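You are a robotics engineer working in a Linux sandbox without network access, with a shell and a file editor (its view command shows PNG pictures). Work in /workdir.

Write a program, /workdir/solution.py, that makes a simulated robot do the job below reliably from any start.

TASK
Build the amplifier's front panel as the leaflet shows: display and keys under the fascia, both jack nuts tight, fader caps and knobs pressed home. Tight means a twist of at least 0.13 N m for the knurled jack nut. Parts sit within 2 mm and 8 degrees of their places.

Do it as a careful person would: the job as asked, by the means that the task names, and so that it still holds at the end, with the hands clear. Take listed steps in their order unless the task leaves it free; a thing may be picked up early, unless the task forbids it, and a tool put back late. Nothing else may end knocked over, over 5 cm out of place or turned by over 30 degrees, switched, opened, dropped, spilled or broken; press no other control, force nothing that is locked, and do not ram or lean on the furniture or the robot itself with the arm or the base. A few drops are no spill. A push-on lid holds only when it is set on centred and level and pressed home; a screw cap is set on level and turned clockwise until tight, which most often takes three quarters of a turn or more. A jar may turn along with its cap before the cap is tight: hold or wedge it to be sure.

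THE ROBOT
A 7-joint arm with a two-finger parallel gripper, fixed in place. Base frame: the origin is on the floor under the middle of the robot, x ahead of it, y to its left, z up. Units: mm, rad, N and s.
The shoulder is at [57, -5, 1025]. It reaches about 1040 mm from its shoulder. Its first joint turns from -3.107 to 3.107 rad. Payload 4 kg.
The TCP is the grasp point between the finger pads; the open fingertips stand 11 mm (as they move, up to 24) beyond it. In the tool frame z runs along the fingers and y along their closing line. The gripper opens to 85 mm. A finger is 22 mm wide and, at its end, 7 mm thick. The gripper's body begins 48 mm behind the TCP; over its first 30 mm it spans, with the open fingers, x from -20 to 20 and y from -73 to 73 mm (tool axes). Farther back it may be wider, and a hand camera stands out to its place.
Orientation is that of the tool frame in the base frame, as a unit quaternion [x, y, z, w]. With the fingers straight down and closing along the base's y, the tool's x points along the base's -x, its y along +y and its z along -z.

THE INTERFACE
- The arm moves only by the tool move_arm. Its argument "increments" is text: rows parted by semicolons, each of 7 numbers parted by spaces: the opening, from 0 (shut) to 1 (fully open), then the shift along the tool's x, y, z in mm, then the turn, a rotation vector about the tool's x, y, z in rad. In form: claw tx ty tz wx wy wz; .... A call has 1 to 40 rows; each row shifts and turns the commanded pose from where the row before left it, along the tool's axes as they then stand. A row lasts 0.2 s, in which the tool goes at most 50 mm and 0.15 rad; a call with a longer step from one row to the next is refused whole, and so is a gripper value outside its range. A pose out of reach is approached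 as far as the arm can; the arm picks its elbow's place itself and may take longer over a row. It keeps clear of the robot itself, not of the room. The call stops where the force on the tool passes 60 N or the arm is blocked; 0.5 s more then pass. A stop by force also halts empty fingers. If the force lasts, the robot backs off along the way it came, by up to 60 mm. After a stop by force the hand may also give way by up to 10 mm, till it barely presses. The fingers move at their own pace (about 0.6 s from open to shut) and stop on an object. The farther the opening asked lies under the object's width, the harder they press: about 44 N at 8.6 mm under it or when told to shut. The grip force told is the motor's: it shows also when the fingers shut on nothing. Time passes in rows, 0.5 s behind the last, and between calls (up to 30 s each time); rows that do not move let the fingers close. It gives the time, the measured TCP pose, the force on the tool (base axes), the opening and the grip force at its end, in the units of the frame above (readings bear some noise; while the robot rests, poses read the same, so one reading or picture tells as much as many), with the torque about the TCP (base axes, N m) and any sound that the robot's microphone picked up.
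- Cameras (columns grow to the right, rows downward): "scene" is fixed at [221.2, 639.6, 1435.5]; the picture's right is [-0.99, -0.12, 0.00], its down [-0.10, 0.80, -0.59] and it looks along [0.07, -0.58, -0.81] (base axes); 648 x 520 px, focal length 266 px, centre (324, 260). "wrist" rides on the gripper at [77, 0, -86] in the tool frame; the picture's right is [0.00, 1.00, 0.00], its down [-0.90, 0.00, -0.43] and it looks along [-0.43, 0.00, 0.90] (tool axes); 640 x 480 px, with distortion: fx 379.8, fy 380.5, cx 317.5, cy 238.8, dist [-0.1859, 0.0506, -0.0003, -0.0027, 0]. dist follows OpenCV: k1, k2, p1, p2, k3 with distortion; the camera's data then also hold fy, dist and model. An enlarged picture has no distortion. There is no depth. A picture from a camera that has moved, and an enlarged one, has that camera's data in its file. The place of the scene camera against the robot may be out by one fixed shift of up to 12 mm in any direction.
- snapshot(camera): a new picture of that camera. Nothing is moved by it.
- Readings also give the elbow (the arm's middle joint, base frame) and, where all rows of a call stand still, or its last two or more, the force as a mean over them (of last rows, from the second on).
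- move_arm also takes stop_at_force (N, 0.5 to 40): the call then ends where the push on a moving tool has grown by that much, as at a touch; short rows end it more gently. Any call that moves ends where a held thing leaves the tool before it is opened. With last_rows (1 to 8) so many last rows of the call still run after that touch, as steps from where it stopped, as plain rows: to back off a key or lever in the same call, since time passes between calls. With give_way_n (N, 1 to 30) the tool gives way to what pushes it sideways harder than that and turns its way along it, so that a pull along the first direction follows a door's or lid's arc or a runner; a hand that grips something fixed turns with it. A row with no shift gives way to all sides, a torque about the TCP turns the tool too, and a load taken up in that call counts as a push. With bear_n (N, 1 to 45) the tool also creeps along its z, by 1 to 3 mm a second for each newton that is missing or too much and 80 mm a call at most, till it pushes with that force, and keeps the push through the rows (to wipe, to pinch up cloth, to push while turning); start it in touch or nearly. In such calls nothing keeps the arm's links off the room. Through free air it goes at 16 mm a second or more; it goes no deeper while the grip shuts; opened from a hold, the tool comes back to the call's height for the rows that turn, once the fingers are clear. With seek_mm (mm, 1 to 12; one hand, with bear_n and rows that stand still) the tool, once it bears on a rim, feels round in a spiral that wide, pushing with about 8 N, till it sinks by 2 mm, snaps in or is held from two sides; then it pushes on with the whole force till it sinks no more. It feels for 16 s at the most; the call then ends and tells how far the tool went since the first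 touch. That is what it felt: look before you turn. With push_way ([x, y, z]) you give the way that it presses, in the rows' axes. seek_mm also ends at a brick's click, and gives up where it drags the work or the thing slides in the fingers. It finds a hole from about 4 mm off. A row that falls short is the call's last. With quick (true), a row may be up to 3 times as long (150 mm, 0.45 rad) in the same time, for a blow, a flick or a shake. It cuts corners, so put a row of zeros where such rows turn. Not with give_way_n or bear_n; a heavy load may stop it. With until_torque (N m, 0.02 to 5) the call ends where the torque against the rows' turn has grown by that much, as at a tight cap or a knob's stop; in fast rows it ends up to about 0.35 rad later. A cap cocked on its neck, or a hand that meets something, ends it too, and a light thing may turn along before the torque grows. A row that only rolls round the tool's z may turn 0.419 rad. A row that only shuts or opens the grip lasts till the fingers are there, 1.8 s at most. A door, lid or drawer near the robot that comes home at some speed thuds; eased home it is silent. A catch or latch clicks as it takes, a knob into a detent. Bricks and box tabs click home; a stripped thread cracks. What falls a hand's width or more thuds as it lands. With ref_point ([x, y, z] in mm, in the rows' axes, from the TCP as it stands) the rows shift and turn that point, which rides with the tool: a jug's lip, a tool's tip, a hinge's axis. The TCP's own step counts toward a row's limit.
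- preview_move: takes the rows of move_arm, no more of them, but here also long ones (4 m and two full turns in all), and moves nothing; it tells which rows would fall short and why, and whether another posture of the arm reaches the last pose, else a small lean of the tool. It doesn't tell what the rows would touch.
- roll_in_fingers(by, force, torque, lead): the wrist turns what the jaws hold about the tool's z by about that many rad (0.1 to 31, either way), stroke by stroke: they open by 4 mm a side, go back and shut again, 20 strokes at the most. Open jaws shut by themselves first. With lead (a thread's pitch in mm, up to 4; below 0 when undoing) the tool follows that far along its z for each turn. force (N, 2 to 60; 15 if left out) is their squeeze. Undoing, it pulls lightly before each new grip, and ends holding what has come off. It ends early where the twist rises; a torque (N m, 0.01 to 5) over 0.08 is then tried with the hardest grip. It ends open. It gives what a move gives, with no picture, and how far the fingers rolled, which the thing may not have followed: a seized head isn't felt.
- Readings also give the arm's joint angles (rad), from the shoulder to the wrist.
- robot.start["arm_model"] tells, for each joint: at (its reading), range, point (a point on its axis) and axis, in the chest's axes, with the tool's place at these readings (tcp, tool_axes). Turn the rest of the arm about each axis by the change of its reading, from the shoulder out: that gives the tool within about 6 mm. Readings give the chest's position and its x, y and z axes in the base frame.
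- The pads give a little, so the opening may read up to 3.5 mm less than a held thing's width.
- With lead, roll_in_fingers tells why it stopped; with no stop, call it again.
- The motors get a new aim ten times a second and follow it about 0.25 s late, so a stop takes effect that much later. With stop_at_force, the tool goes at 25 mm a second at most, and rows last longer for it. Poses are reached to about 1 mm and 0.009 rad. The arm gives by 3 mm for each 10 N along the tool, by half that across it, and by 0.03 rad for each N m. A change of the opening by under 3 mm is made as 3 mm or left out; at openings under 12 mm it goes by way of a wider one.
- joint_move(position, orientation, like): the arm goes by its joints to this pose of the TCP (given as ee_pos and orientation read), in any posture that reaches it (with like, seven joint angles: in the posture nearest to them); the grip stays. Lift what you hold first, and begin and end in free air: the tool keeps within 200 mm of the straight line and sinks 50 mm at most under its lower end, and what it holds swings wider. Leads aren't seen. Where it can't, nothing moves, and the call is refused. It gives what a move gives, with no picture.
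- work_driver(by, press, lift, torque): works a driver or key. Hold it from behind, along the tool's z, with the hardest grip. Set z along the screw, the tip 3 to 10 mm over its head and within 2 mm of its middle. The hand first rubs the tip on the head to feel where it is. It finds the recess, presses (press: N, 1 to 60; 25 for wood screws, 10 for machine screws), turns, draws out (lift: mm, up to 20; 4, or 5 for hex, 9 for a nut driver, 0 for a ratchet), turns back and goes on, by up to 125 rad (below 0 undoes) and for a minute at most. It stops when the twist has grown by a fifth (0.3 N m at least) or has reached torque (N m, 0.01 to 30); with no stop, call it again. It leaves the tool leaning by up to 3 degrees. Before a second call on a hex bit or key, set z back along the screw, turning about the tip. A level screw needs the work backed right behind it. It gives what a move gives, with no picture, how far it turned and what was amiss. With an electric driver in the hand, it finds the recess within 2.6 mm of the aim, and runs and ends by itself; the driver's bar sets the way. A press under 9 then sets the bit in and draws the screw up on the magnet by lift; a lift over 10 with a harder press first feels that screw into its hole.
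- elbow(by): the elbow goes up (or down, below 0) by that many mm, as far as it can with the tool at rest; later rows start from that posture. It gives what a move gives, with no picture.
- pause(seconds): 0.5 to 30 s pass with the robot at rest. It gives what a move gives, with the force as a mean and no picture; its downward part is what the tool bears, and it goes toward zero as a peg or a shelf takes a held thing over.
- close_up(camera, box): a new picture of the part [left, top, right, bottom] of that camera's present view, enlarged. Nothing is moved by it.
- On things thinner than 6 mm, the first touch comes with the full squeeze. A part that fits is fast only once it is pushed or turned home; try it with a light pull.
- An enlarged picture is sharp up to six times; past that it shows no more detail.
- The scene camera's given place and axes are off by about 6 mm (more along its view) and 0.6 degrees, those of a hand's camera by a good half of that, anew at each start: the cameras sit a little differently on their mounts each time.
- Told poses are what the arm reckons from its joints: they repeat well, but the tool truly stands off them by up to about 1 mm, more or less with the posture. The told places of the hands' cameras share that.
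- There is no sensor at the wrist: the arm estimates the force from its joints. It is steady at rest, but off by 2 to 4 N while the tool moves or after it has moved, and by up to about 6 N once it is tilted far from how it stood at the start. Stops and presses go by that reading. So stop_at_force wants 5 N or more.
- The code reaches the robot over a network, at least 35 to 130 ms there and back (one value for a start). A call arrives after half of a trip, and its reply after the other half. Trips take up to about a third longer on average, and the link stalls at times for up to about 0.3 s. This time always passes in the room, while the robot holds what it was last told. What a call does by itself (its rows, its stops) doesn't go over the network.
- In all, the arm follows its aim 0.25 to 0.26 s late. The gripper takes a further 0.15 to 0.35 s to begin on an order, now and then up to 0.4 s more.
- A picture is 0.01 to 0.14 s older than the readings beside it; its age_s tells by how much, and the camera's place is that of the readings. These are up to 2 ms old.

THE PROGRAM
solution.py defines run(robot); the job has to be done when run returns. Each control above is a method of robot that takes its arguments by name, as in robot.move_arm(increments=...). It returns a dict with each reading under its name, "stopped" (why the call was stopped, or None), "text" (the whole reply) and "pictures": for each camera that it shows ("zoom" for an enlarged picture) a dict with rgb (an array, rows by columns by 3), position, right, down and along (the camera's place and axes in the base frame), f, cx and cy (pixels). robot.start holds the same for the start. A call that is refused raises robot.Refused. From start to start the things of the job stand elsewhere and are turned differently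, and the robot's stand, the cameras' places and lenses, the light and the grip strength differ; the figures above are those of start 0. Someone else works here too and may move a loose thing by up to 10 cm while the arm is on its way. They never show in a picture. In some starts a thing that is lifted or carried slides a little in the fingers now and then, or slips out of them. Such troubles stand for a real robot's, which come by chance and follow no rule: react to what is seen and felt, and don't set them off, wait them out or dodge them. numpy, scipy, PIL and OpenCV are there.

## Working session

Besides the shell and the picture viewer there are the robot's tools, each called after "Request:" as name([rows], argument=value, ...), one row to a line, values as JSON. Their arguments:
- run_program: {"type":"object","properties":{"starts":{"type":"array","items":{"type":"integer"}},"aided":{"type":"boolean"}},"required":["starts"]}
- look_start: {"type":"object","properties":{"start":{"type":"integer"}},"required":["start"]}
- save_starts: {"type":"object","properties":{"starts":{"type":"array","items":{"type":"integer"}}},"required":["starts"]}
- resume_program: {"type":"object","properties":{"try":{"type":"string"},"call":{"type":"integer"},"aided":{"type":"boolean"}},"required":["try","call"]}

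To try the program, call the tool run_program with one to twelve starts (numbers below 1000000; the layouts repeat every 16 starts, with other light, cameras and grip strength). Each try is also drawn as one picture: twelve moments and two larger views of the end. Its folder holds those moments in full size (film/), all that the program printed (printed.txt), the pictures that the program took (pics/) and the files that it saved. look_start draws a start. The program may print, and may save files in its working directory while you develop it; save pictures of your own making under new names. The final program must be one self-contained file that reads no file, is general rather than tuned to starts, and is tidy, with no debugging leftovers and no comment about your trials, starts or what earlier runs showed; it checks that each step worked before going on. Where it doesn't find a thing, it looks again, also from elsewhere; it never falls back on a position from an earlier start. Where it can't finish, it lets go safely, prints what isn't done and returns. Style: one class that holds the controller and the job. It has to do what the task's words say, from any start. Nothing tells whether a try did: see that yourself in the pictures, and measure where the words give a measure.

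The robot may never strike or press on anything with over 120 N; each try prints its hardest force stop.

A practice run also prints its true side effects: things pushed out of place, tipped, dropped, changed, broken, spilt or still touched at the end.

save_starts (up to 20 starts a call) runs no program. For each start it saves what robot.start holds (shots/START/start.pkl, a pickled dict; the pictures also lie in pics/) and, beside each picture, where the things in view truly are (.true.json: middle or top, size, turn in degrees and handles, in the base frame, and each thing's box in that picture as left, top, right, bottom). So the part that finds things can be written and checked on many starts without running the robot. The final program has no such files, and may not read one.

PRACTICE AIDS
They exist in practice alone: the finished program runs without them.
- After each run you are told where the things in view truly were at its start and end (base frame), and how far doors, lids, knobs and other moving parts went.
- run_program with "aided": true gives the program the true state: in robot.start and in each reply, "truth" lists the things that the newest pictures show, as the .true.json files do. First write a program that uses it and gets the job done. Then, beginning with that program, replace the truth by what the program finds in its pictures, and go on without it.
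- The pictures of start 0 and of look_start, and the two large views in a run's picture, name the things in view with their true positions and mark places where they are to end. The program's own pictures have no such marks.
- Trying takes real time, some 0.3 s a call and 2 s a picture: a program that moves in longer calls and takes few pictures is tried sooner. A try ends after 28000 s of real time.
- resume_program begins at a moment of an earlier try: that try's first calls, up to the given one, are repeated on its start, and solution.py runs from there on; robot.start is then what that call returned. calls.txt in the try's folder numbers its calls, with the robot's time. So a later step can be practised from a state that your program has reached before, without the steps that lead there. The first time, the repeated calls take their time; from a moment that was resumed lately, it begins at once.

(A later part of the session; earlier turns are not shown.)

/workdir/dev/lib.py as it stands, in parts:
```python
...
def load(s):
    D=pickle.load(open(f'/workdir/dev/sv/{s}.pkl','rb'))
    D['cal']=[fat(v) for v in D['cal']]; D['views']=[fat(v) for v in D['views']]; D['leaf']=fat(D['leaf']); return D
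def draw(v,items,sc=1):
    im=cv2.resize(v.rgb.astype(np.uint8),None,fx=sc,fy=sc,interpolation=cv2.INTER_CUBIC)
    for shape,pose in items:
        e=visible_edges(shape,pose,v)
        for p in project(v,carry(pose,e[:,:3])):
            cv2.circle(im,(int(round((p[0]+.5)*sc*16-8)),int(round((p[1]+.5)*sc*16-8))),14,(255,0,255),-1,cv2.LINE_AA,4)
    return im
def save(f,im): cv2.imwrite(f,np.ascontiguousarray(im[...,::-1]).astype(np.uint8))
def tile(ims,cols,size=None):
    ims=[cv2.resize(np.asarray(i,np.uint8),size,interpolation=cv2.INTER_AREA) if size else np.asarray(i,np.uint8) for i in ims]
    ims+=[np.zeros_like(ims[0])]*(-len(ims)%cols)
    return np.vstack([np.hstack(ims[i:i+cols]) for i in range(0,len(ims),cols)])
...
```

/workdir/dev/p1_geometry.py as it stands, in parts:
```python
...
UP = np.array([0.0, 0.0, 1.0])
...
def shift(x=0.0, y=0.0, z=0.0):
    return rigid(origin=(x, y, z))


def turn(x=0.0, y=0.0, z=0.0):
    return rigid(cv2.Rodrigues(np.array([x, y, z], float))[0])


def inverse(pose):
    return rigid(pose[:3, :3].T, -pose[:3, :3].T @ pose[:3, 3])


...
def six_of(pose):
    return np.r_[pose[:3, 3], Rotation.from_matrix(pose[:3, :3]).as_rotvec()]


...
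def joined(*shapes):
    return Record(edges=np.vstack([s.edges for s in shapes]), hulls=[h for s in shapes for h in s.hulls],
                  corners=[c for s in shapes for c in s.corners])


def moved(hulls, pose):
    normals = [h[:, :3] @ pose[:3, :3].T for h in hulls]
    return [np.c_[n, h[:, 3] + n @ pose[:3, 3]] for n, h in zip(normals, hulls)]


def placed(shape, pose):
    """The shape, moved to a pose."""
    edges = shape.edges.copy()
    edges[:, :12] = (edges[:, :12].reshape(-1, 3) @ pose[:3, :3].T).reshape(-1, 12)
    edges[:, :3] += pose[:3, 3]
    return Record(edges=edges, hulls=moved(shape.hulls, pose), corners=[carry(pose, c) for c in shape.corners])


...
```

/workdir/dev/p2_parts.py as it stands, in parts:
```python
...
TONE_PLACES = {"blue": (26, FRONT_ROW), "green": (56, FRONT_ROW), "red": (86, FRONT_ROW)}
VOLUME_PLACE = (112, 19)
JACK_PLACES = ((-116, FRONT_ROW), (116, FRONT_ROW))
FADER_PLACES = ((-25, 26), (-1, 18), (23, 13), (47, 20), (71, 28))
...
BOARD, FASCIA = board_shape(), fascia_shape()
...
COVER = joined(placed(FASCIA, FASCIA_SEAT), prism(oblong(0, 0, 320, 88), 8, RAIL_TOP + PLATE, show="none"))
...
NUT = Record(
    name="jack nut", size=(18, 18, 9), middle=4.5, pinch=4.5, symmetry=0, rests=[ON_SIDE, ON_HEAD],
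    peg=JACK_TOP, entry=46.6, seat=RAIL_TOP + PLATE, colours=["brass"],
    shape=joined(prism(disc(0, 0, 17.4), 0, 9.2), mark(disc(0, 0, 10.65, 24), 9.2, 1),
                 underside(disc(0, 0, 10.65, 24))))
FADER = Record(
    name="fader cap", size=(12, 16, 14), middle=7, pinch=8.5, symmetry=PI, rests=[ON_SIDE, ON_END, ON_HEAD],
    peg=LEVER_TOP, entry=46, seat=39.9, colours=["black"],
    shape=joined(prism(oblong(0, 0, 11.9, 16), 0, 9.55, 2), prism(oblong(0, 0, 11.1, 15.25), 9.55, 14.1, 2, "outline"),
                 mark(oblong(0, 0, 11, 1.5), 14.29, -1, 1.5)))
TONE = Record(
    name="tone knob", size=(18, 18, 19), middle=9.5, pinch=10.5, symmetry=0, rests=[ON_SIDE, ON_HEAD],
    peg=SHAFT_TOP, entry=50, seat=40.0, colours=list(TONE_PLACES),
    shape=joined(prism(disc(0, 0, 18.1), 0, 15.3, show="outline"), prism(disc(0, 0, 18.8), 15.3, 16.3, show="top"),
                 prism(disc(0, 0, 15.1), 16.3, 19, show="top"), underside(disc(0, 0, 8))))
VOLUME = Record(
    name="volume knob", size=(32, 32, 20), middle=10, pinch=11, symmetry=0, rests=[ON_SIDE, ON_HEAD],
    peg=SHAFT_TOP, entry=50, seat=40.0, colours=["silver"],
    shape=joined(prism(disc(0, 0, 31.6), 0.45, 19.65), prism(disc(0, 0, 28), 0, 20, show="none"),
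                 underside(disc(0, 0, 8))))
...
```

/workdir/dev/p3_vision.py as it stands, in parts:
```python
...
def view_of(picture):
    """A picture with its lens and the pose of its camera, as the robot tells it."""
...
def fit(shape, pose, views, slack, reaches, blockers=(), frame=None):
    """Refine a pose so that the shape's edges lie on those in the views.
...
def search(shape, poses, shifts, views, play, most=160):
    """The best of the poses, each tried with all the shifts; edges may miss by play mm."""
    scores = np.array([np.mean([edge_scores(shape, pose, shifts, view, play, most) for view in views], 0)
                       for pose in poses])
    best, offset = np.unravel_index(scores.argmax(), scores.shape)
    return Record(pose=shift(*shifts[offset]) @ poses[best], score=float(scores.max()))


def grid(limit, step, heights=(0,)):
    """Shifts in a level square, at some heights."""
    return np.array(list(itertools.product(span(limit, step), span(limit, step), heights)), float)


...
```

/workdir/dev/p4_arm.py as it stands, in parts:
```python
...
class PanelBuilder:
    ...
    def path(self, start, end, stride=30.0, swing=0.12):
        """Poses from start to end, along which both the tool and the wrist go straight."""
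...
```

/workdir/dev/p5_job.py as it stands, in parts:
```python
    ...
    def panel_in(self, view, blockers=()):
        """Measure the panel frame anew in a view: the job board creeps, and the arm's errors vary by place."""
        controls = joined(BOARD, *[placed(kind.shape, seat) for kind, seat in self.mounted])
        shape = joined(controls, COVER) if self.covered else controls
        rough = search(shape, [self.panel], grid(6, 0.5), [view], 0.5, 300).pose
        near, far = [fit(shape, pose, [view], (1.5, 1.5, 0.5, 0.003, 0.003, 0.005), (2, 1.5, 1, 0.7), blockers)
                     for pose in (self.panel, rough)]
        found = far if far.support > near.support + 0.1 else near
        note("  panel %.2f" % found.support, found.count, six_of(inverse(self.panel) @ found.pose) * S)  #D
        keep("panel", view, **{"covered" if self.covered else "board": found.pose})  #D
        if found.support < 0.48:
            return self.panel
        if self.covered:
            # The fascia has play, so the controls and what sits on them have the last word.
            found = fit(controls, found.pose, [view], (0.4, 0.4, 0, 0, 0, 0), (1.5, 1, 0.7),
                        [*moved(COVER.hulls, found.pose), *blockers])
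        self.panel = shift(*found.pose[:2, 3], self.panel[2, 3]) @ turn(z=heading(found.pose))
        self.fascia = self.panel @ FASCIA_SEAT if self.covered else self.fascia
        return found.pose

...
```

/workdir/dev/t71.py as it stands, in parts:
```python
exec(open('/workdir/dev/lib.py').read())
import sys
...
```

View /tmp/a.png

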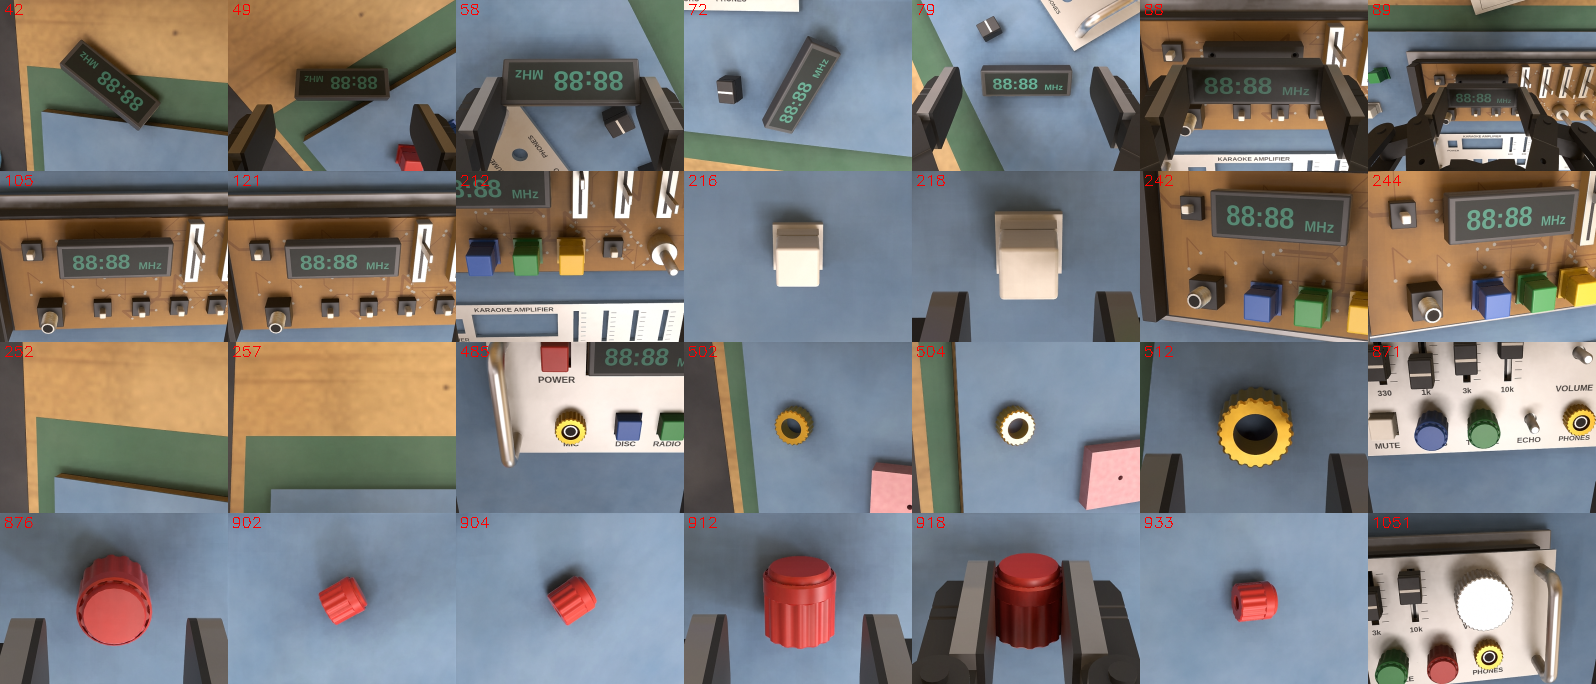

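View /workdir/runs/038_start2019/film/02_133s.png

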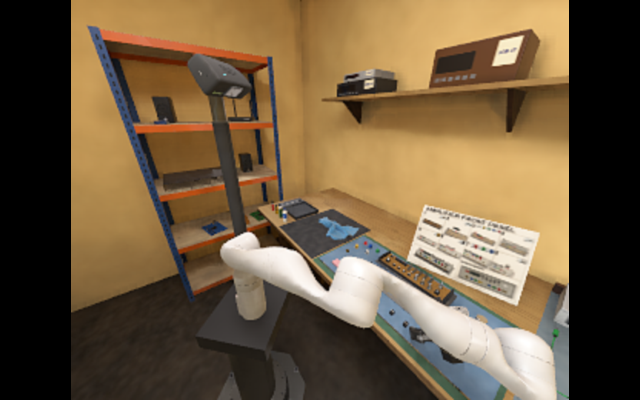

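```bash
cd /workdir && python - <<'E'
import pickle,glob,numpy as np
for d in sorted(glob.glob('runs/034_*'))+sorted(glob.glob('runs/037_*')):
    L=[]
    with open(d+'/truth.pkl','rb') as f:
        while True:
            try: L.append(pickle.load(f))
            except EOFError: break
    z=[t['centre'][2] for c,T in L for t in T if 'display' in t['name']]
    print(d,z[-1] if z else None, [ (t['name'],t['centre'][2]) for t in L[-1][1] if 'knob' in t['name']])
print(L[-1][1][:2])
E
for s in $(seq 2012 2023); do echo -n "$s: "; tail -1 runs/038_start$s/calls.txt; ls runs/038_start$s/pics | grep -v "png" | grep -c true; done
```

```text
runs/034_start1128 783.0 [('tone knob', 799.0), ('tone knob', 799.0), ('tone knob', 799.0)]
runs/034_start1129 783.0 [('tone knob', 799.0), ('tone knob', 799.0)]
runs/034_start1130 783.0 [('tone knob', 799.0), ('tone knob', 799.0)]
runs/034_start1131 783.0 [('tone knob', 799.0), ('tone knob', 799.0), ('volume knob', 800.0)]
runs/034_start1136 783.0 [('tone knob', 799.0), ('tone knob', 799.0), ('volume knob', 800.0)]
runs/034_start1137 783.0 [('tone knob', 799.0), ('tone knob', 799.0), ('tone knob', 799.0), ('volume knob', 800.0)]
runs/034_start1138 783.0 [('tone knob', 799.0), ('tone knob', 799.0), ('tone knob', 799.0), ('volume knob', 800.0)]
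runs/034_start1139 783.0 [('tone knob', 799.0), ('tone knob', 799.0)]
runs/034_start1140 783.0 [('tone knob', 799.0), ('tone knob', 799.0), ('tone knob', 799.0), ('volume knob', 800.0)]
runs/034_start1141 783.0 [('tone knob', 799.0), ('tone knob', 799.0), ('tone knob', 799.0), ('volume knob', 800.0)]
runs/034_start1142 783.0 [('tone knob', 799.0), ('tone knob', 799.0)]
runs/034_start1143 783.0 [('tone knob', 799.0), ('tone knob', 799.0), ('tone knob', 799.0), ('volume knob', 800.0)]
runs/037_start1144 783.0 [('tone knob', 799.0), ('tone knob', 799.0), ('tone knob', 799.0)]
runs/037_start1145 783.0 [('tone knob', 799.0), ('tone knob', 799.0), ('volume knob', 800.0)]
runs/037_start1146 783.0 [('tone knob', 758.0), ('tone knob', 758.0)]
runs/037_start1147 783.0 [('tone knob', 799.0), ('tone knob', 799.0)]
runs/037_start1148 784.0 [('tone knob', 799.0), ('tone knob', 799.0), ('tone knob', 799.0)]
runs/037_start1149 783.0 [('tone knob', 799.0), ('tone knob', 799.0), ('tone knob', 799.0), ('volume knob', 800.0)]
runs/037_start1150 783.0 [('volume knob', 759.0)]
runs/037_start1151 783.0 [('tone knob', 799.0), ('tone knob', 799.0), ('tone knob', 799.0)]
runs/037_start1152 9.0 [('tone knob', 799.0), ('tone knob', 799.0), ('tone knob', 799.0)]
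runs/037_start1153 783.0 [('tone knob', 799.0), ('tone knob', 799.0)]
runs/037_start1154 783.0 [('tone knob', 799.0), ('tone knob', 799.0)]
runs/037_start1158 783.0 [('tone knob', 799.0), ('tone knob', 799.0)]
[{'name': 'fascia plate', 'centre': [333.0, 530.0, 802.0], 'size': [320.0, 88.0, 35.0], 'yaw': -6.0, 'tilt': 0, 'foot_top_z': [785.0, 820.0]}, {'name': 'display module', 'centre': [262.0, 559.0, 783.0], 'size': [66.0, 22.0, 17.0], 'yaw': -6.0, 'tilt': 0, 'foot_top_z': [774.0, 792.0]}]
2012: 780 1195.6 s move_arm
0
2013: 794 1166.0 s move_arm
0
2014: 765 1236.0 s move_arm
0
2015: 727 1088.8 s move_arm
0
2016: 816 1290.3 s move_arm
0
2017: 779 1179.4 s move_arm
0
2018: 761 1154.8 s move_arm
0
2019: 993 1581.5 s move_arm
0
2020: 795 1211.8 s move_arm
0
2021: 750 1084.2 s move_arm
0
2022: 810 1181.6 s move_arm
0
2023: 749 1160.6 s move_arm
0
```

```bash
cd /workdir && cmp solution.py dev/final_v2.py && cat > dev/probe.py <<'E'
def run(robot):
    seen = {}
    for box in ([80, 60, 280, 210], [240, 60, 440, 210], [380, 80, 560, 215]):
        for t in robot.close_up(camera="wrist", box=box)["truth"]:
            seen[t["name"], tuple(t["centre"])] = t
    print("; ".join(f'{t["name"]} z{t["centre"][2]:.0f} {t.get("foot_top_z")} tilt {t.get("tilt")}' for t in seen.values()))
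E
cp dev/probe.py solution.py
```

```text
(no output)
```

Request:
resume_program(try="038_start2019", call=993, aided=true)

```text
start 2019: the program ran to its end; ended at 1582 s after 3 calls; force stops 0; side effects: none; picture: runs/039_start2019/film.png
truly, at the start (base frame, mm): fascia plate middle [607.0, 174.0, 766.0], turned -44.0 degrees; display module middle [542.0, 551.0, 747.0], turned 103.0 degrees; key cap middle [498.0, 487.0, 758.0], turned 8.0 degrees; key cap middle [524.0, 462.0, 758.0], turned -44.0 degrees; key cap middle [560.0, 428.0, 758.0], turned -39.0 degrees; key cap middle [448.0, 446.0, 758.0], turned -3.0 degrees; key cap middle [504.0, 405.0, 758.0], turned -44.0 degrees; knurled jack nut middle [399.0, 405.0, 753.0], turned 112.0 degrees; knurled jack nut middle [445.0, 344.0, 753.0], turned -44.0 degrees; fader cap middle [462.0, 182.0, 756.0], turned -48.0 degrees; fader cap middle [501.0, 144.0, 756.0], turned -44.0 degrees; fader cap middle [531.0, 118.0, 756.0], turned -104.0 degrees; fader cap middle [581.0, 67.0, 756.0], turned -48.0 degrees; fader cap middle [620.0, 29.0, 756.0], turned -44.0 degrees; tone knob middle [821.0, 72.0, 758.0], turned -44.0 degrees; tone knob middle [854.0, 12.0, 758.0], turned -44.0 degrees
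truly, at the end (base frame, mm): fascia plate middle [698.0, 267.0, 802.0], turned -44.0 degrees; display module middle [660.0, 334.0, 784.0], turned -44.0 degrees; key cap middle [624.0, 369.0, 787.0], turned -44.0 degrees; key cap middle [623.0, 308.0, 787.0], turned 46.0 degrees; key cap middle [642.0, 290.0, 787.0], turned -44.0 degrees; key cap middle [661.0, 272.0, 787.0], turned -134.0 degrees; key cap middle [679.0, 254.0, 787.0], turned -134.0 degrees; knurled jack nut middle [766.0, 171.0, 792.0], turned 30.0 degrees; knurled jack nut middle [599.0, 332.0, 792.0], turned -70.0 degrees; fader cap middle [709.0, 281.0, 796.0], turned -44.0 degrees; fader cap middle [723.0, 261.0, 796.0], turned -44.0 degrees; fader cap middle [745.0, 249.0, 796.0], turned 137.0 degrees; fader cap middle [768.0, 238.0, 796.0], turned -44.0 degrees; fader cap middle [698.0, 303.0, 796.0], turned -44.0 degrees; tone knob middle [701.0, 233.0, 799.0], turned -45.0 degrees; tone knob middle [723.0, 213.0, 799.0], turned -61.0 degrees
fascia plate z802 [785.0, 820.0] tilt 0; display module z784 [775.0, 793.0] tilt 0; key cap z787 [778.0, 796.0] tilt 0; key cap z787 [778.0, 796.0] tilt 0; key cap z787 [778.0, 796.0] tilt 0; key cap z787 [778.0, 796.0] tilt 0; key cap z787 [778.0, 796.0] tilt 0; knurled jack nut z792 [788.0, 797.0] tilt 0; knurled jack nut z792 [788.0, 797.0] tilt 0; fader cap z796 [789.0, 803.0] tilt 0; fader cap z796 [789.0, 803.0] tilt 0; fader cap z796 [789.0, 803.0] tilt 0; fader cap z796 [789.0, 803.0] tilt 0; fader cap z796 [789.0, 803.0] tilt 0; tone knob z799 [790.0, 809.0] tilt 0; tone knob z799 [790.0, 809.0] tilt 0
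```

```bash
cd /workdir && cp dev/final_v2.py solution.py
```

```text
(no output)
```

```bash
cd /workdir && sed -n '/== 0/,/== 1 /p' runs/037_start1148/notes.txt | tail -12 | cut -c1-330; grep -n "def view_of" -A14 dev/final_v2.py; cat runs/038_start2019/pics/1051_zoom.json; grep -n "^TONE\|^VOLUME\|^DISPLAY\|^KEY\|^NUT\|^FADER" dev/final_v2.py | cut -c1-220; cat dev/lib.py
```

```text
== 0 display call 32 log 7 t 51.4 cpu 7
display 0.79 [-266.95 -261.59   -2.65   -1.4    31.12 -121.15]
  plan 3.27 22 lean 0.51 0.52 roll 0.84 1.03 tip [ 2.6   0.   12.75] to [-74.   22.   28.4]
  take 0.85 [-0.38 -0.14 -0.  ]
  grip 22.1 [ 0.63  0.   -0.06 -0.    0.5   0.  ] [-1.6, 0.0, 0.4]
  held 0.68/89 0.70/92 0.69/91 [ 0.32 -0.    0.87 -1.2   0.09  2.84]
  panel 0.71 139 [ 0.66  0.17 -0.03  0.04  1.   -0.76]
  push 0.1,0.2,11.5 F0,0,0 | -0.1,-0.1,9.1 F-1,1,1 | -0.0,-0.2,8.0 F-0,1,3 | -0.0,-0.2,8.0 F-1,-0,7 | -0.0,-0.2,7.6 F-2,-2,13 | -0.8,-0.0,1.8 F-3,-2,11!
  push -0.8,-0.0,1.8 F-3,-2,11!
  panel 0.82 125 [-0.24 -0.32 -0.05  0.21  0.25 -0.21]
  check 0.80 [ 0.15 -0.1   1.37  2.45  0.9  -1.9 ]
== 1 blue key call 60 log 15 t 95.6 cpu 11
293:def view_of(picture):
294-    """A picture with its lens and the pose of its camera, as the robot tells it."""
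295-    axes = np.array([picture["right"], picture["down"], picture["along"]], float).T
296-    told = rigid(Rotation.from_matrix(axes).as_matrix(), picture["position"])
297-    return Record(rgb=np.asarray(picture["rgb"], np.float32), told=told, camera=told, hand=[],
298-                  focal=np.array([picture["f"], picture.get("fy") or picture["f"]], float),
299-                  centre=np.array([picture["cx"], picture["cy"]], float),
300-                  dist=picture.get("dist"), cache={})
301-
302-
303-def pixels(view, seen):
304-    """Where points, given in the camera's frame, fall in the picture."""
305-    depth = np.maximum(seen[..., 2], 1.0)
306-    x, y = np.clip(seen[..., 0] / depth, -2, 2), np.clip(seen[..., 1] / depth, -2, 2)
307-    if view.dist is not None:
{"position": [815.9, 265.7, 977.0], "right": [0.6978, -0.7004, 0.1501], "down": [-0.7042, -0.6325, 0.3227], "along": [-0.1311, -0.331, -0.9345], "f": 918.5, "cx": 324.0, "cy": 244.5, "age_s": 0.016}183:KEY_PLACES = {"blue": (-82, FRONT_ROW), "green": (-56, FRONT_ROW), "yellow": (-30, FRONT_ROW),
185:TONE_PLACES = {"blue": (26, FRONT_ROW), "green": (56, FRONT_ROW), "red": (86, FRONT_ROW)}
186:VOLUME_PLACE = (112, 19)
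188:FADER_PLACES = ((-25, 26), (-1, 18), (23, 13), (47, 20), (71, 28))
189:DISPLAY_PLACE = (-74, BACK_ROW)
191:KEY_BRIM = 17.2
255:KEY = Record(
261:NUT = Record(
266:FADER = Record(
271:TONE = Record(
276:VOLUME = Record(
281:DISPLAY_BODY = prism(oblong(0, 0, 66, 22), 9, 17, radius=1.0)
282:DISPLAY = Record(
1008:NUT_OPENING, NUT_GRIP = 24, tip_reach(18) - 3.5
import pickle,json,time,glob,os
exec(compile(''.join(open(_f).read() for _f in sorted(glob.glob('/workdir/dev/p[0-9]*_*.py'))+['/workdir/dev/xh.py']),'all','exec'))
def keep(*a,**k): pass
def note(*a,**k): print(*a,**k)
np.set_printoptions(precision=2, suppress=True, linewidth=200)
def fat(d):
    v=Record(**d); v.rgb=v.rgb.astype(np.float32); v.cache={}
    if v.hand and 'opening' not in d: v.hand=moved(finger_hulls(85,2),v.tool)
    return v
def load(s):
    D=pickle.load(open(f'/workdir/dev/sv/{s}.pkl','rb'))
    D['cal']=[fat(v) for v in D['cal']]; D['views']=[fat(v) for v in D['views']]; D['leaf']=fat(D['leaf']); return D
def draw(v,items,sc=1):
    im=cv2.resize(v.rgb.astype(np.uint8),None,fx=sc,fy=sc,interpolation=cv2.INTER_CUBIC)
    for shape,pose in items:
        e=visible_edges(shape,pose,v)
        for p in project(v,carry(pose,e[:,:3])):
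            cv2.circle(im,(int(round((p[0]+.5)*sc*16-8)),int(round((p[1]+.5)*sc*16-8))),14,(255,0,255),-1,cv2.LINE_AA,4)
    return im
def save(f,im): cv2.imwrite(f,np.ascontiguousarray(im[...,::-1]).astype(np.uint8))
def tile(ims,cols,size=None):
    ims=[cv2.resize(np.asarray(i,np.uint8),size,interpolation=cv2.INTER_AREA) if size else np.asarray(i,np.uint8) for i in ims]
    ims+=[np.zeros_like(ims[0])]*(-len(ims)%cols)
    return np.vstack([np.hstack(ims[i:i+cols]) for i in range(0,len(ims),cols)])
S=np.array([1,1,1,1e3,1e3,1e3])

def fit_dims(make,theta,views,poses,prior=1.0,slack=(1,1,1,.004,.004,.02),reaches=(1.5,1,.7,.5,.5),blockers=None,verbose=True):
    """poses: one per view, each free within slack"""
    theta=np.array(theta,float); th0=theta.copy(); slack=np.array(slack,float)+1e-9; X=np.zeros((len(views),6))
    for reach in reaches:
        sh=make(theta); M=[]
        for i,(v,P,x) in enumerate(zip(views,poses,X)):
            Q=P@motion(x*slack)
            ok=facing(sh.edges,carry(inverse(Q),v.camera[:3,3]))
            pts=carry(Q,sh.edges[:,:3])
            ok&=inside(v,project(v,pts),4)&~hidden(pts,v.camera[:3,3],moved(sh.hulls,Q)+v.hand+(blockers[i] if blockers else []))
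            M.append((ok,match_edges(sh.edges[ok],Q,v,reach)))
        J=[]
        for j in range(len(theta)):
            for d in (1e-3,-1e-3):
                e=make(theta+d*np.eye(len(theta))[j]).edges
                if len(e)==len(sh.edges): break
            J.append((e[:,:3]-sh.edges[:,:3])/d)
        J=np.array(J); n=len(theta)
        def res(z):
            pts=sh.edges[:,:3]+np.tensordot(z[:n]-theta,J,1); out=[]
            for v,P,x,(ok,m) in zip(views,poses,z[n:].reshape(-1,6),M):
                out.append(((project(v,carry(P@motion(x*slack),pts[ok]))-m.target)*m.across).sum(1)/m.scale*np.sqrt(m.weight)/(.3*reach))
            o=np.concatenate(out); o=np.sign(o)*np.sqrt(np.log1p(o*o))
            return np.concatenate([o,(z[:n]-th0)/prior,z[n:]])
        r=least_squares(res,np.r_[theta,X.ravel()],max_nfev=15)
        theta,X=r.x[:n],r.x[n:].reshape(-1,6)
    if verbose: print(theta,'median miss',np.median(abs(r.fun))*.3*reach)
    return theta,[P@motion(x*slack) for P,x in zip(poses,X)]

def rundir(r): return glob.glob(f'/workdir/runs/{r}' if '_' in r else f'/workdir/runs/{r}_*')[0]
def stream(f):
    out=[]
    with open(f,'rb') as h:
        while True:
            try: out.append(pickle.load(h))
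            except EOFError: return out
def logof(r):
    L=stream(rundir(r)+'/log.pkl')
    for i,l in enumerate(L): l['view'].setdefault('n',i+1)
    return L
def viewof(r,l):
    F=sorted(glob.glob(rundir(r)+'/pics/*.png'),key=lambda f:int(os.path.basename(f).split('_')[0]))
    f=F[l['view']['n']-1-int(open(rundir(r)+'/npics').read())]
    return Record(**l['view'],rgb=cv2.imread(f)[...,::-1].astype(np.float32),cache={})
def stateof(r,n): return revive(pickle.load(open(rundir(r)+'/state%d.pkl'%n,'rb')))
def truthat(r,call):
    T=stream(rundir(r)+'/truth.pkl'); return [t for c,ts in T if c==call for t in ts]
def pack(r,l):
    v=viewof(r,l); return {**l,'png':cv2.imencode('.png',v.rgb.astype(np.uint8))[1],'truth':truthat(r,l['view']['call']),'run':r}
def unpack(l): return Record(**l['view'],rgb=cv2.imdecode(l['png'],1).astype(np.float32),cache={})
def dataset(tag): return [l for f in sorted(glob.glob(f'/workdir/dev/ds/{tag}_*.pkl')) for l in pickle.load(open(f,'rb'))]
```

```bash
cd /workdir && cat > dev/t72.py <<'E'
import sys
exec(open('/workdir/dev/lib.py').read())
ends={2012:(513,-280,-90),2013:(640,243,-49),2014:(668,334,-45),2015:(545,-168,-86),2016:(582,390,-39),2017:(629,338,-40),2018:(308,586,2),2019:(698,267,-44),2020:(678,275,-47),2021:(631,215,-50),2022:(333,529,-6),2023:(651,261,-42)}
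ims=[]
for s,(x,y,a) in ends.items():
    F=sorted(glob.glob(f'/workdir/runs/038_start{s}/pics/*.png'),key=lambda f:int(os.path.basename(f).split('_')[0]))
    f=F[-1]; p=json.load(open(f[:-3]+'json')); p['rgb']=cv2.imread(f)[...,::-1]; v=view_of(p)
    panel=shift(x,y,749)@turn(z=math.radians(a)); v.panel=panel
    known=[(NUT,shift(*q,NUT.seat)) for q in JACK_PLACES]+[(FADER,shift(*q,FADER.seat)) for q in FADER_PLACES]+[(TONE,shift(*TONE_PLACES[c],TONE.seat)) for c in('blue','green')]
    shape=joined(BOARD,COVER,*[placed(k.shape,q) for k,q in known])
    last=[(TONE,shift(*TONE_PLACES['red'],TONE.seat)),(VOLUME,shift(*VOLUME_PLACE,VOLUME.seat))]
    rough=search(shape,[panel],grid(8,0.5),[v],0.5,300).pose
    bl=[h for k,q in last for h in moved(k.shape.hulls,rough@q)]
    P=fit(shape,rough,[v],(2,2,3,.01,.01,.02),(2,1.5,1,.7,.5),bl)
    out=[];items=[]
    for k,q in last:
        pose=P.pose@q
        r=search(k.shape,[pose],np.outer(np.arange(-2,8,.4),UP),[v],.5).pose
        g=fit(k.shape,r,[v],(.3,.3,1,.01,.01,.02),(1,.7,.5),[h for kk,qq in known+last if kk is not k or qq is not q for h in moved(kk.shape.hulls,P.pose@qq)])
        out.append('%s %.2f %s'%(k.name,g.support,six_of(inverse(pose)@g.pose)[:3])); items.append((k.shape,pose))
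    print(s,'panel %.2f'%P.support,*out, '| unpressed would be +%.1f, +%.1f'%tuple(k.entry-k.seat for k,q in last))
    im=draw(v,items); cv2.putText(im,str(s),(8,30),0,1,(255,0,0),2); ims.append(im)
save('/tmp/a.png',tile(ims,4,(400,300)))
E
python dev/t72.py
python - <<'E'
import glob,os
for s in range(2012,2024):
    F=sorted(glob.glob(f'/workdir/runs/038_start{s}/pics/*.png'),key=lambda f:int(os.path.basename(f).split('_')[0]))
    t=''.join(os.path.basename(f).split('_')[1][0] for f in F)
    import re
    print(s,len(F),[(m.start(),len(m.group())) for m in re.finditer('w{7,}',t)])
E
```

```text
2012 panel 0.70 tone knob 0.83 [-0.03  0.01  0.59] volume knob 0.62 [ 0.02 -0.02  0.57] | unpressed would be +10.0, +10.0
2013 panel 0.71 tone knob 0.82 [-0.05  0.01  0.68] volume knob 0.57 [ 0.02 -0.01  0.94] | unpressed would be +10.0, +10.0
2014 panel 0.61 tone knob 0.81 [0.08 0.04 1.33] volume knob 0.83 [0.01 0.06 0.7 ] | unpressed would be +10.0, +10.0
2015 panel 0.63 tone knob 0.81 [-0.04  0.02  1.03] volume knob 0.60 [ 0.02 -0.03  1.03] | unpressed would be +10.0, +10.0
2016 panel 0.62 tone knob 0.82 [-0.07  0.01  1.05] volume knob 0.55 [ 0.   -0.03  0.45] | unpressed would be +10.0, +10.0
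2017 panel 0.65 tone knob 0.83 [-0.02 -0.    0.81] volume knob 0.46 [ 0.05 -0.    0.4 ] | unpressed would be +10.0, +10.0
2018 panel 0.66 tone knob 0.89 [-0.05  0.01  0.7 ] volume knob 0.70 [0.07 0.07 0.14] | unpressed would be +10.0, +10.0
2019 panel 0.69 tone knob 0.81 [-0.   -0.    0.75] volume knob 0.65 [ 0.07  0.08 -0.25] | unpressed would be +10.0, +10.0
2020 panel 0.62 tone knob 0.86 [-0.05  0.03  0.96] volume knob 0.45 [-0.01 -0.03  0.05] | unpressed would be +10.0, +10.0
2021 panel 0.72 tone knob 0.80 [-0.04  0.01  1.1 ] volume knob 0.62 [-0.01 -0.02  0.15] | unpressed would be +10.0, +10.0
2022 panel 0.66 tone knob 0.83 [0.06 0.   1.03] volume knob 0.61 [-0.01 -0.02  0.22] | unpressed would be +10.0, +10.0
2023 panel 0.65 tone knob 0.81 [-0.02 -0.    0.71] volume knob 0.73 [-0.15 -0.02  0.71] | unpressed would be +10.0, +10.0
2012 146 [(1, 17), (60, 15)]
2013 150 [(1, 17), (42, 7), (69, 15)]
2014 142 [(1, 17), (59, 15)]
2015 143 [(1, 17), (57, 15)]
2016 152 [(1, 17), (70, 15)]
2017 145 [(1, 17), (64, 15)]
2018 141 [(1, 17), (58, 15)]
2019 207 [(1, 17), (54, 7), (89, 15), (112, 7), (173, 7)]
2020 149 [(1, 17), (67, 15)]
2021 141 [(1, 17), (58, 15)]
2022 164 [(1, 17), (57, 15), (134, 7)]
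2023 141 [(1, 17), (58, 15)]
```

View /tmp/a.png

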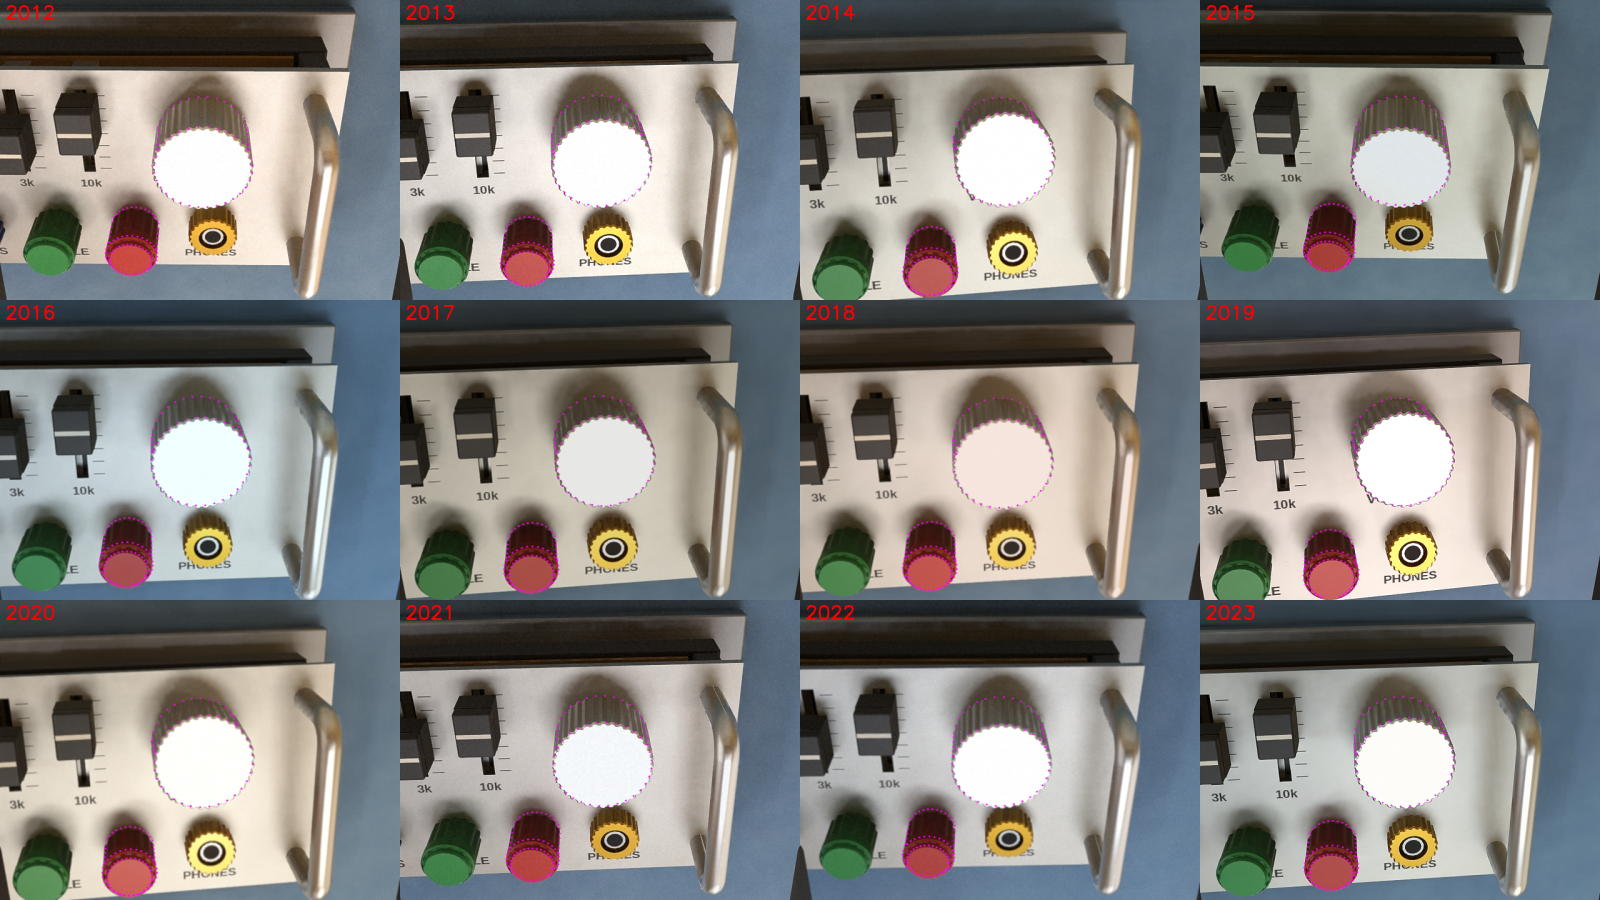

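```bash
cd /workdir && python - <<'E'
import cv2,numpy as np,glob,os
rows=[]
for s,idx in ((2013,[38,39,40,41,49,50,53,54]),(2019,[51,52,53,54,75,77,78,79]),(2019,[104,105,111,112,119,122,123,124]),(2019,[170,171,172,173,180,183,184,185]),(2022,[130,131,132,133,141,142,145,146])):
    F=sorted(glob.glob(f'/workdir/runs/038_start{s}/pics/*.png'),key=lambda f:int(os.path.basename(f).split('_')[0]))
    ims=[]
    for i in idx:
        im=cv2.resize(cv2.imread(F[i]),(200,150),interpolation=cv2.INTER_AREA); cv2.putText(im,f'{s} '+os.path.basename(F[i]).split('_')[0],(3,14),0,.5,(0,0,255),1); ims.append(im)
    rows.append(np.hstack(ims))
cv2.imwrite('/tmp/a.png',np.vstack(rows))
E
for s in $(seq 2012 2023); do echo "$s: $(grep pause runs/038_start$s/calls.txt | tr '\n' ';')"; done
cmp solution.py runs/038_start2012/solution.py && echo same
grep -n "#D\|#F\|note(\|keep(\|open(\|pickle\|truth" solution.py; sed -n 1,30p solution.py; grep -n "print(" solution.py
python - <<'E'
import ast,re,collections
s=open('/workdir/solution.py').read(); t=ast.parse(s)
names=set()
for n in ast.walk(t):
    if isinstance(n,(ast.FunctionDef,ast.ClassDef)): names.add(n.name)
    if isinstance(n,(ast.Import,ast.ImportFrom)): names|={a.asname or a.name for a in n.names}
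for n in t.body:
    if isinstance(n,ast.Assign): names|={x.id for g in n.targets for x in ast.walk(g) if isinstance(x,ast.Name)}
c=collections.Counter(re.findall(r'\w+',s)); print('unused',[n for n in names if c[n]<2], 'classes',[n.name for n in t.body if isinstance(n,ast.ClassDef)], 'longest',max(map(len,s.split('\n'))))
E
```

```text
2012: 
2013: 132 170.3 s pause;
2014: 
2015: 
2016: 
2017: 
2018: 
2019: 197 282.6 s pause;830 1299.3 s pause;
2020: 
2021: 
2022: 703 1032.7 s pause;
2023: 
same
"""Assemble the amplifier's front panel as its leaflet shows.

The hand camera does the measuring: edge models of the parts are fitted to its
pictures. The "panel frame" lies under the middle of the control board, on the
blue job board, with x to the right of the lettering and y to its top.
Lengths are in mm; poses are 4 x 4 matrices.
"""
import contextlib
import functools
import itertools
import math
import re
from types import SimpleNamespace as Record

import cv2
import numpy as np
from scipy.optimize import least_squares
from scipy.spatial.transform import Rotation

PI = math.pi
UP = np.array([0.0, 0.0, 1.0])


# ---------------------------------------------------------------- rigid motions

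def rigid(axes=np.eye(3), origin=(0, 0, 0)):
    pose = np.eye(4)
    pose[:3, :3], pose[:3, 3] = axes, origin
    return pose

1858:            print(f"Stopped: {trouble}. Not done: {', '.join(name for name, _ in left)}.")
1860:            print("The front panel is built.")
unused ['__init__'] classes ['PanelBuilder'] longest 128
```

View /tmp/a.png

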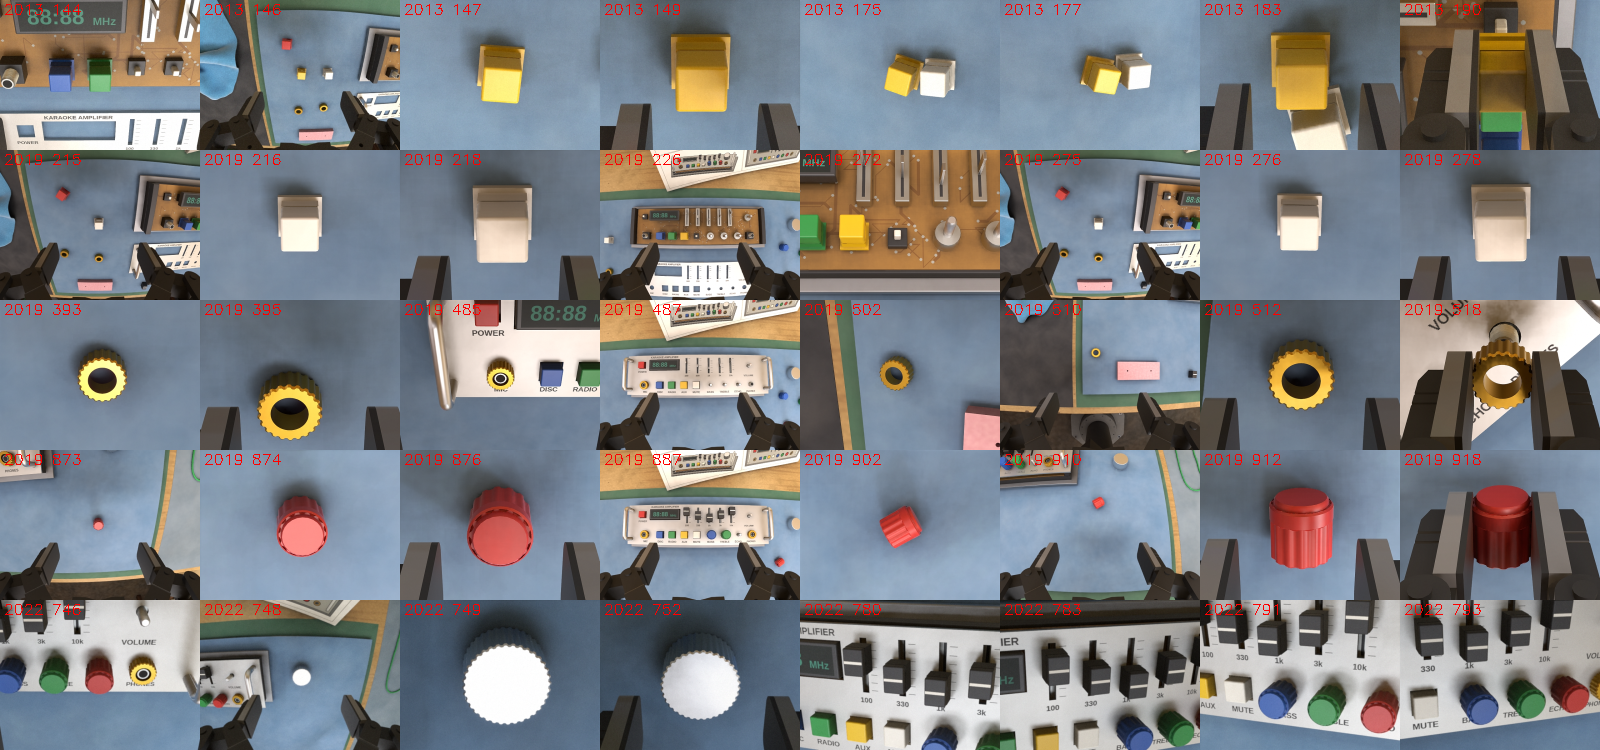

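```bash
cd /workdir && python - <<'E'
import json,cv2,numpy as np
for n in (502,512):
    p=json.load(open(f'runs/038_start2019/pics/{n}_zoom.json')); im=cv2.imread(f'runs/038_start2019/pics/{n}_zoom.png').astype(int)
    m=(im[...,2]>im[...,0]+40)&(im[...,1]>im[...,0]+20); m[:,:150]=0; m[:,500:]=0
    r,c=np.nonzero(m); d=np.array(p['along'])+np.array(p['right'])*(c.mean()-p['cx'])/p['f']+np.array(p['down'])*(r.mean()-p['cy'])/p['f']
    print(n,(np.array(p['position'])+d*(755-p['position'][2])/d[2]).round(1),'true start [399, 405]')
E
cmp solution.py runs/038_start2012/solution.py && echo "solution.py is the tried one"
```

```text
502 [320.8 366.2 755. ] true start [399, 405]
512 [331.5 367.4 755. ] true start [399, 405]
solution.py is the tried one
```

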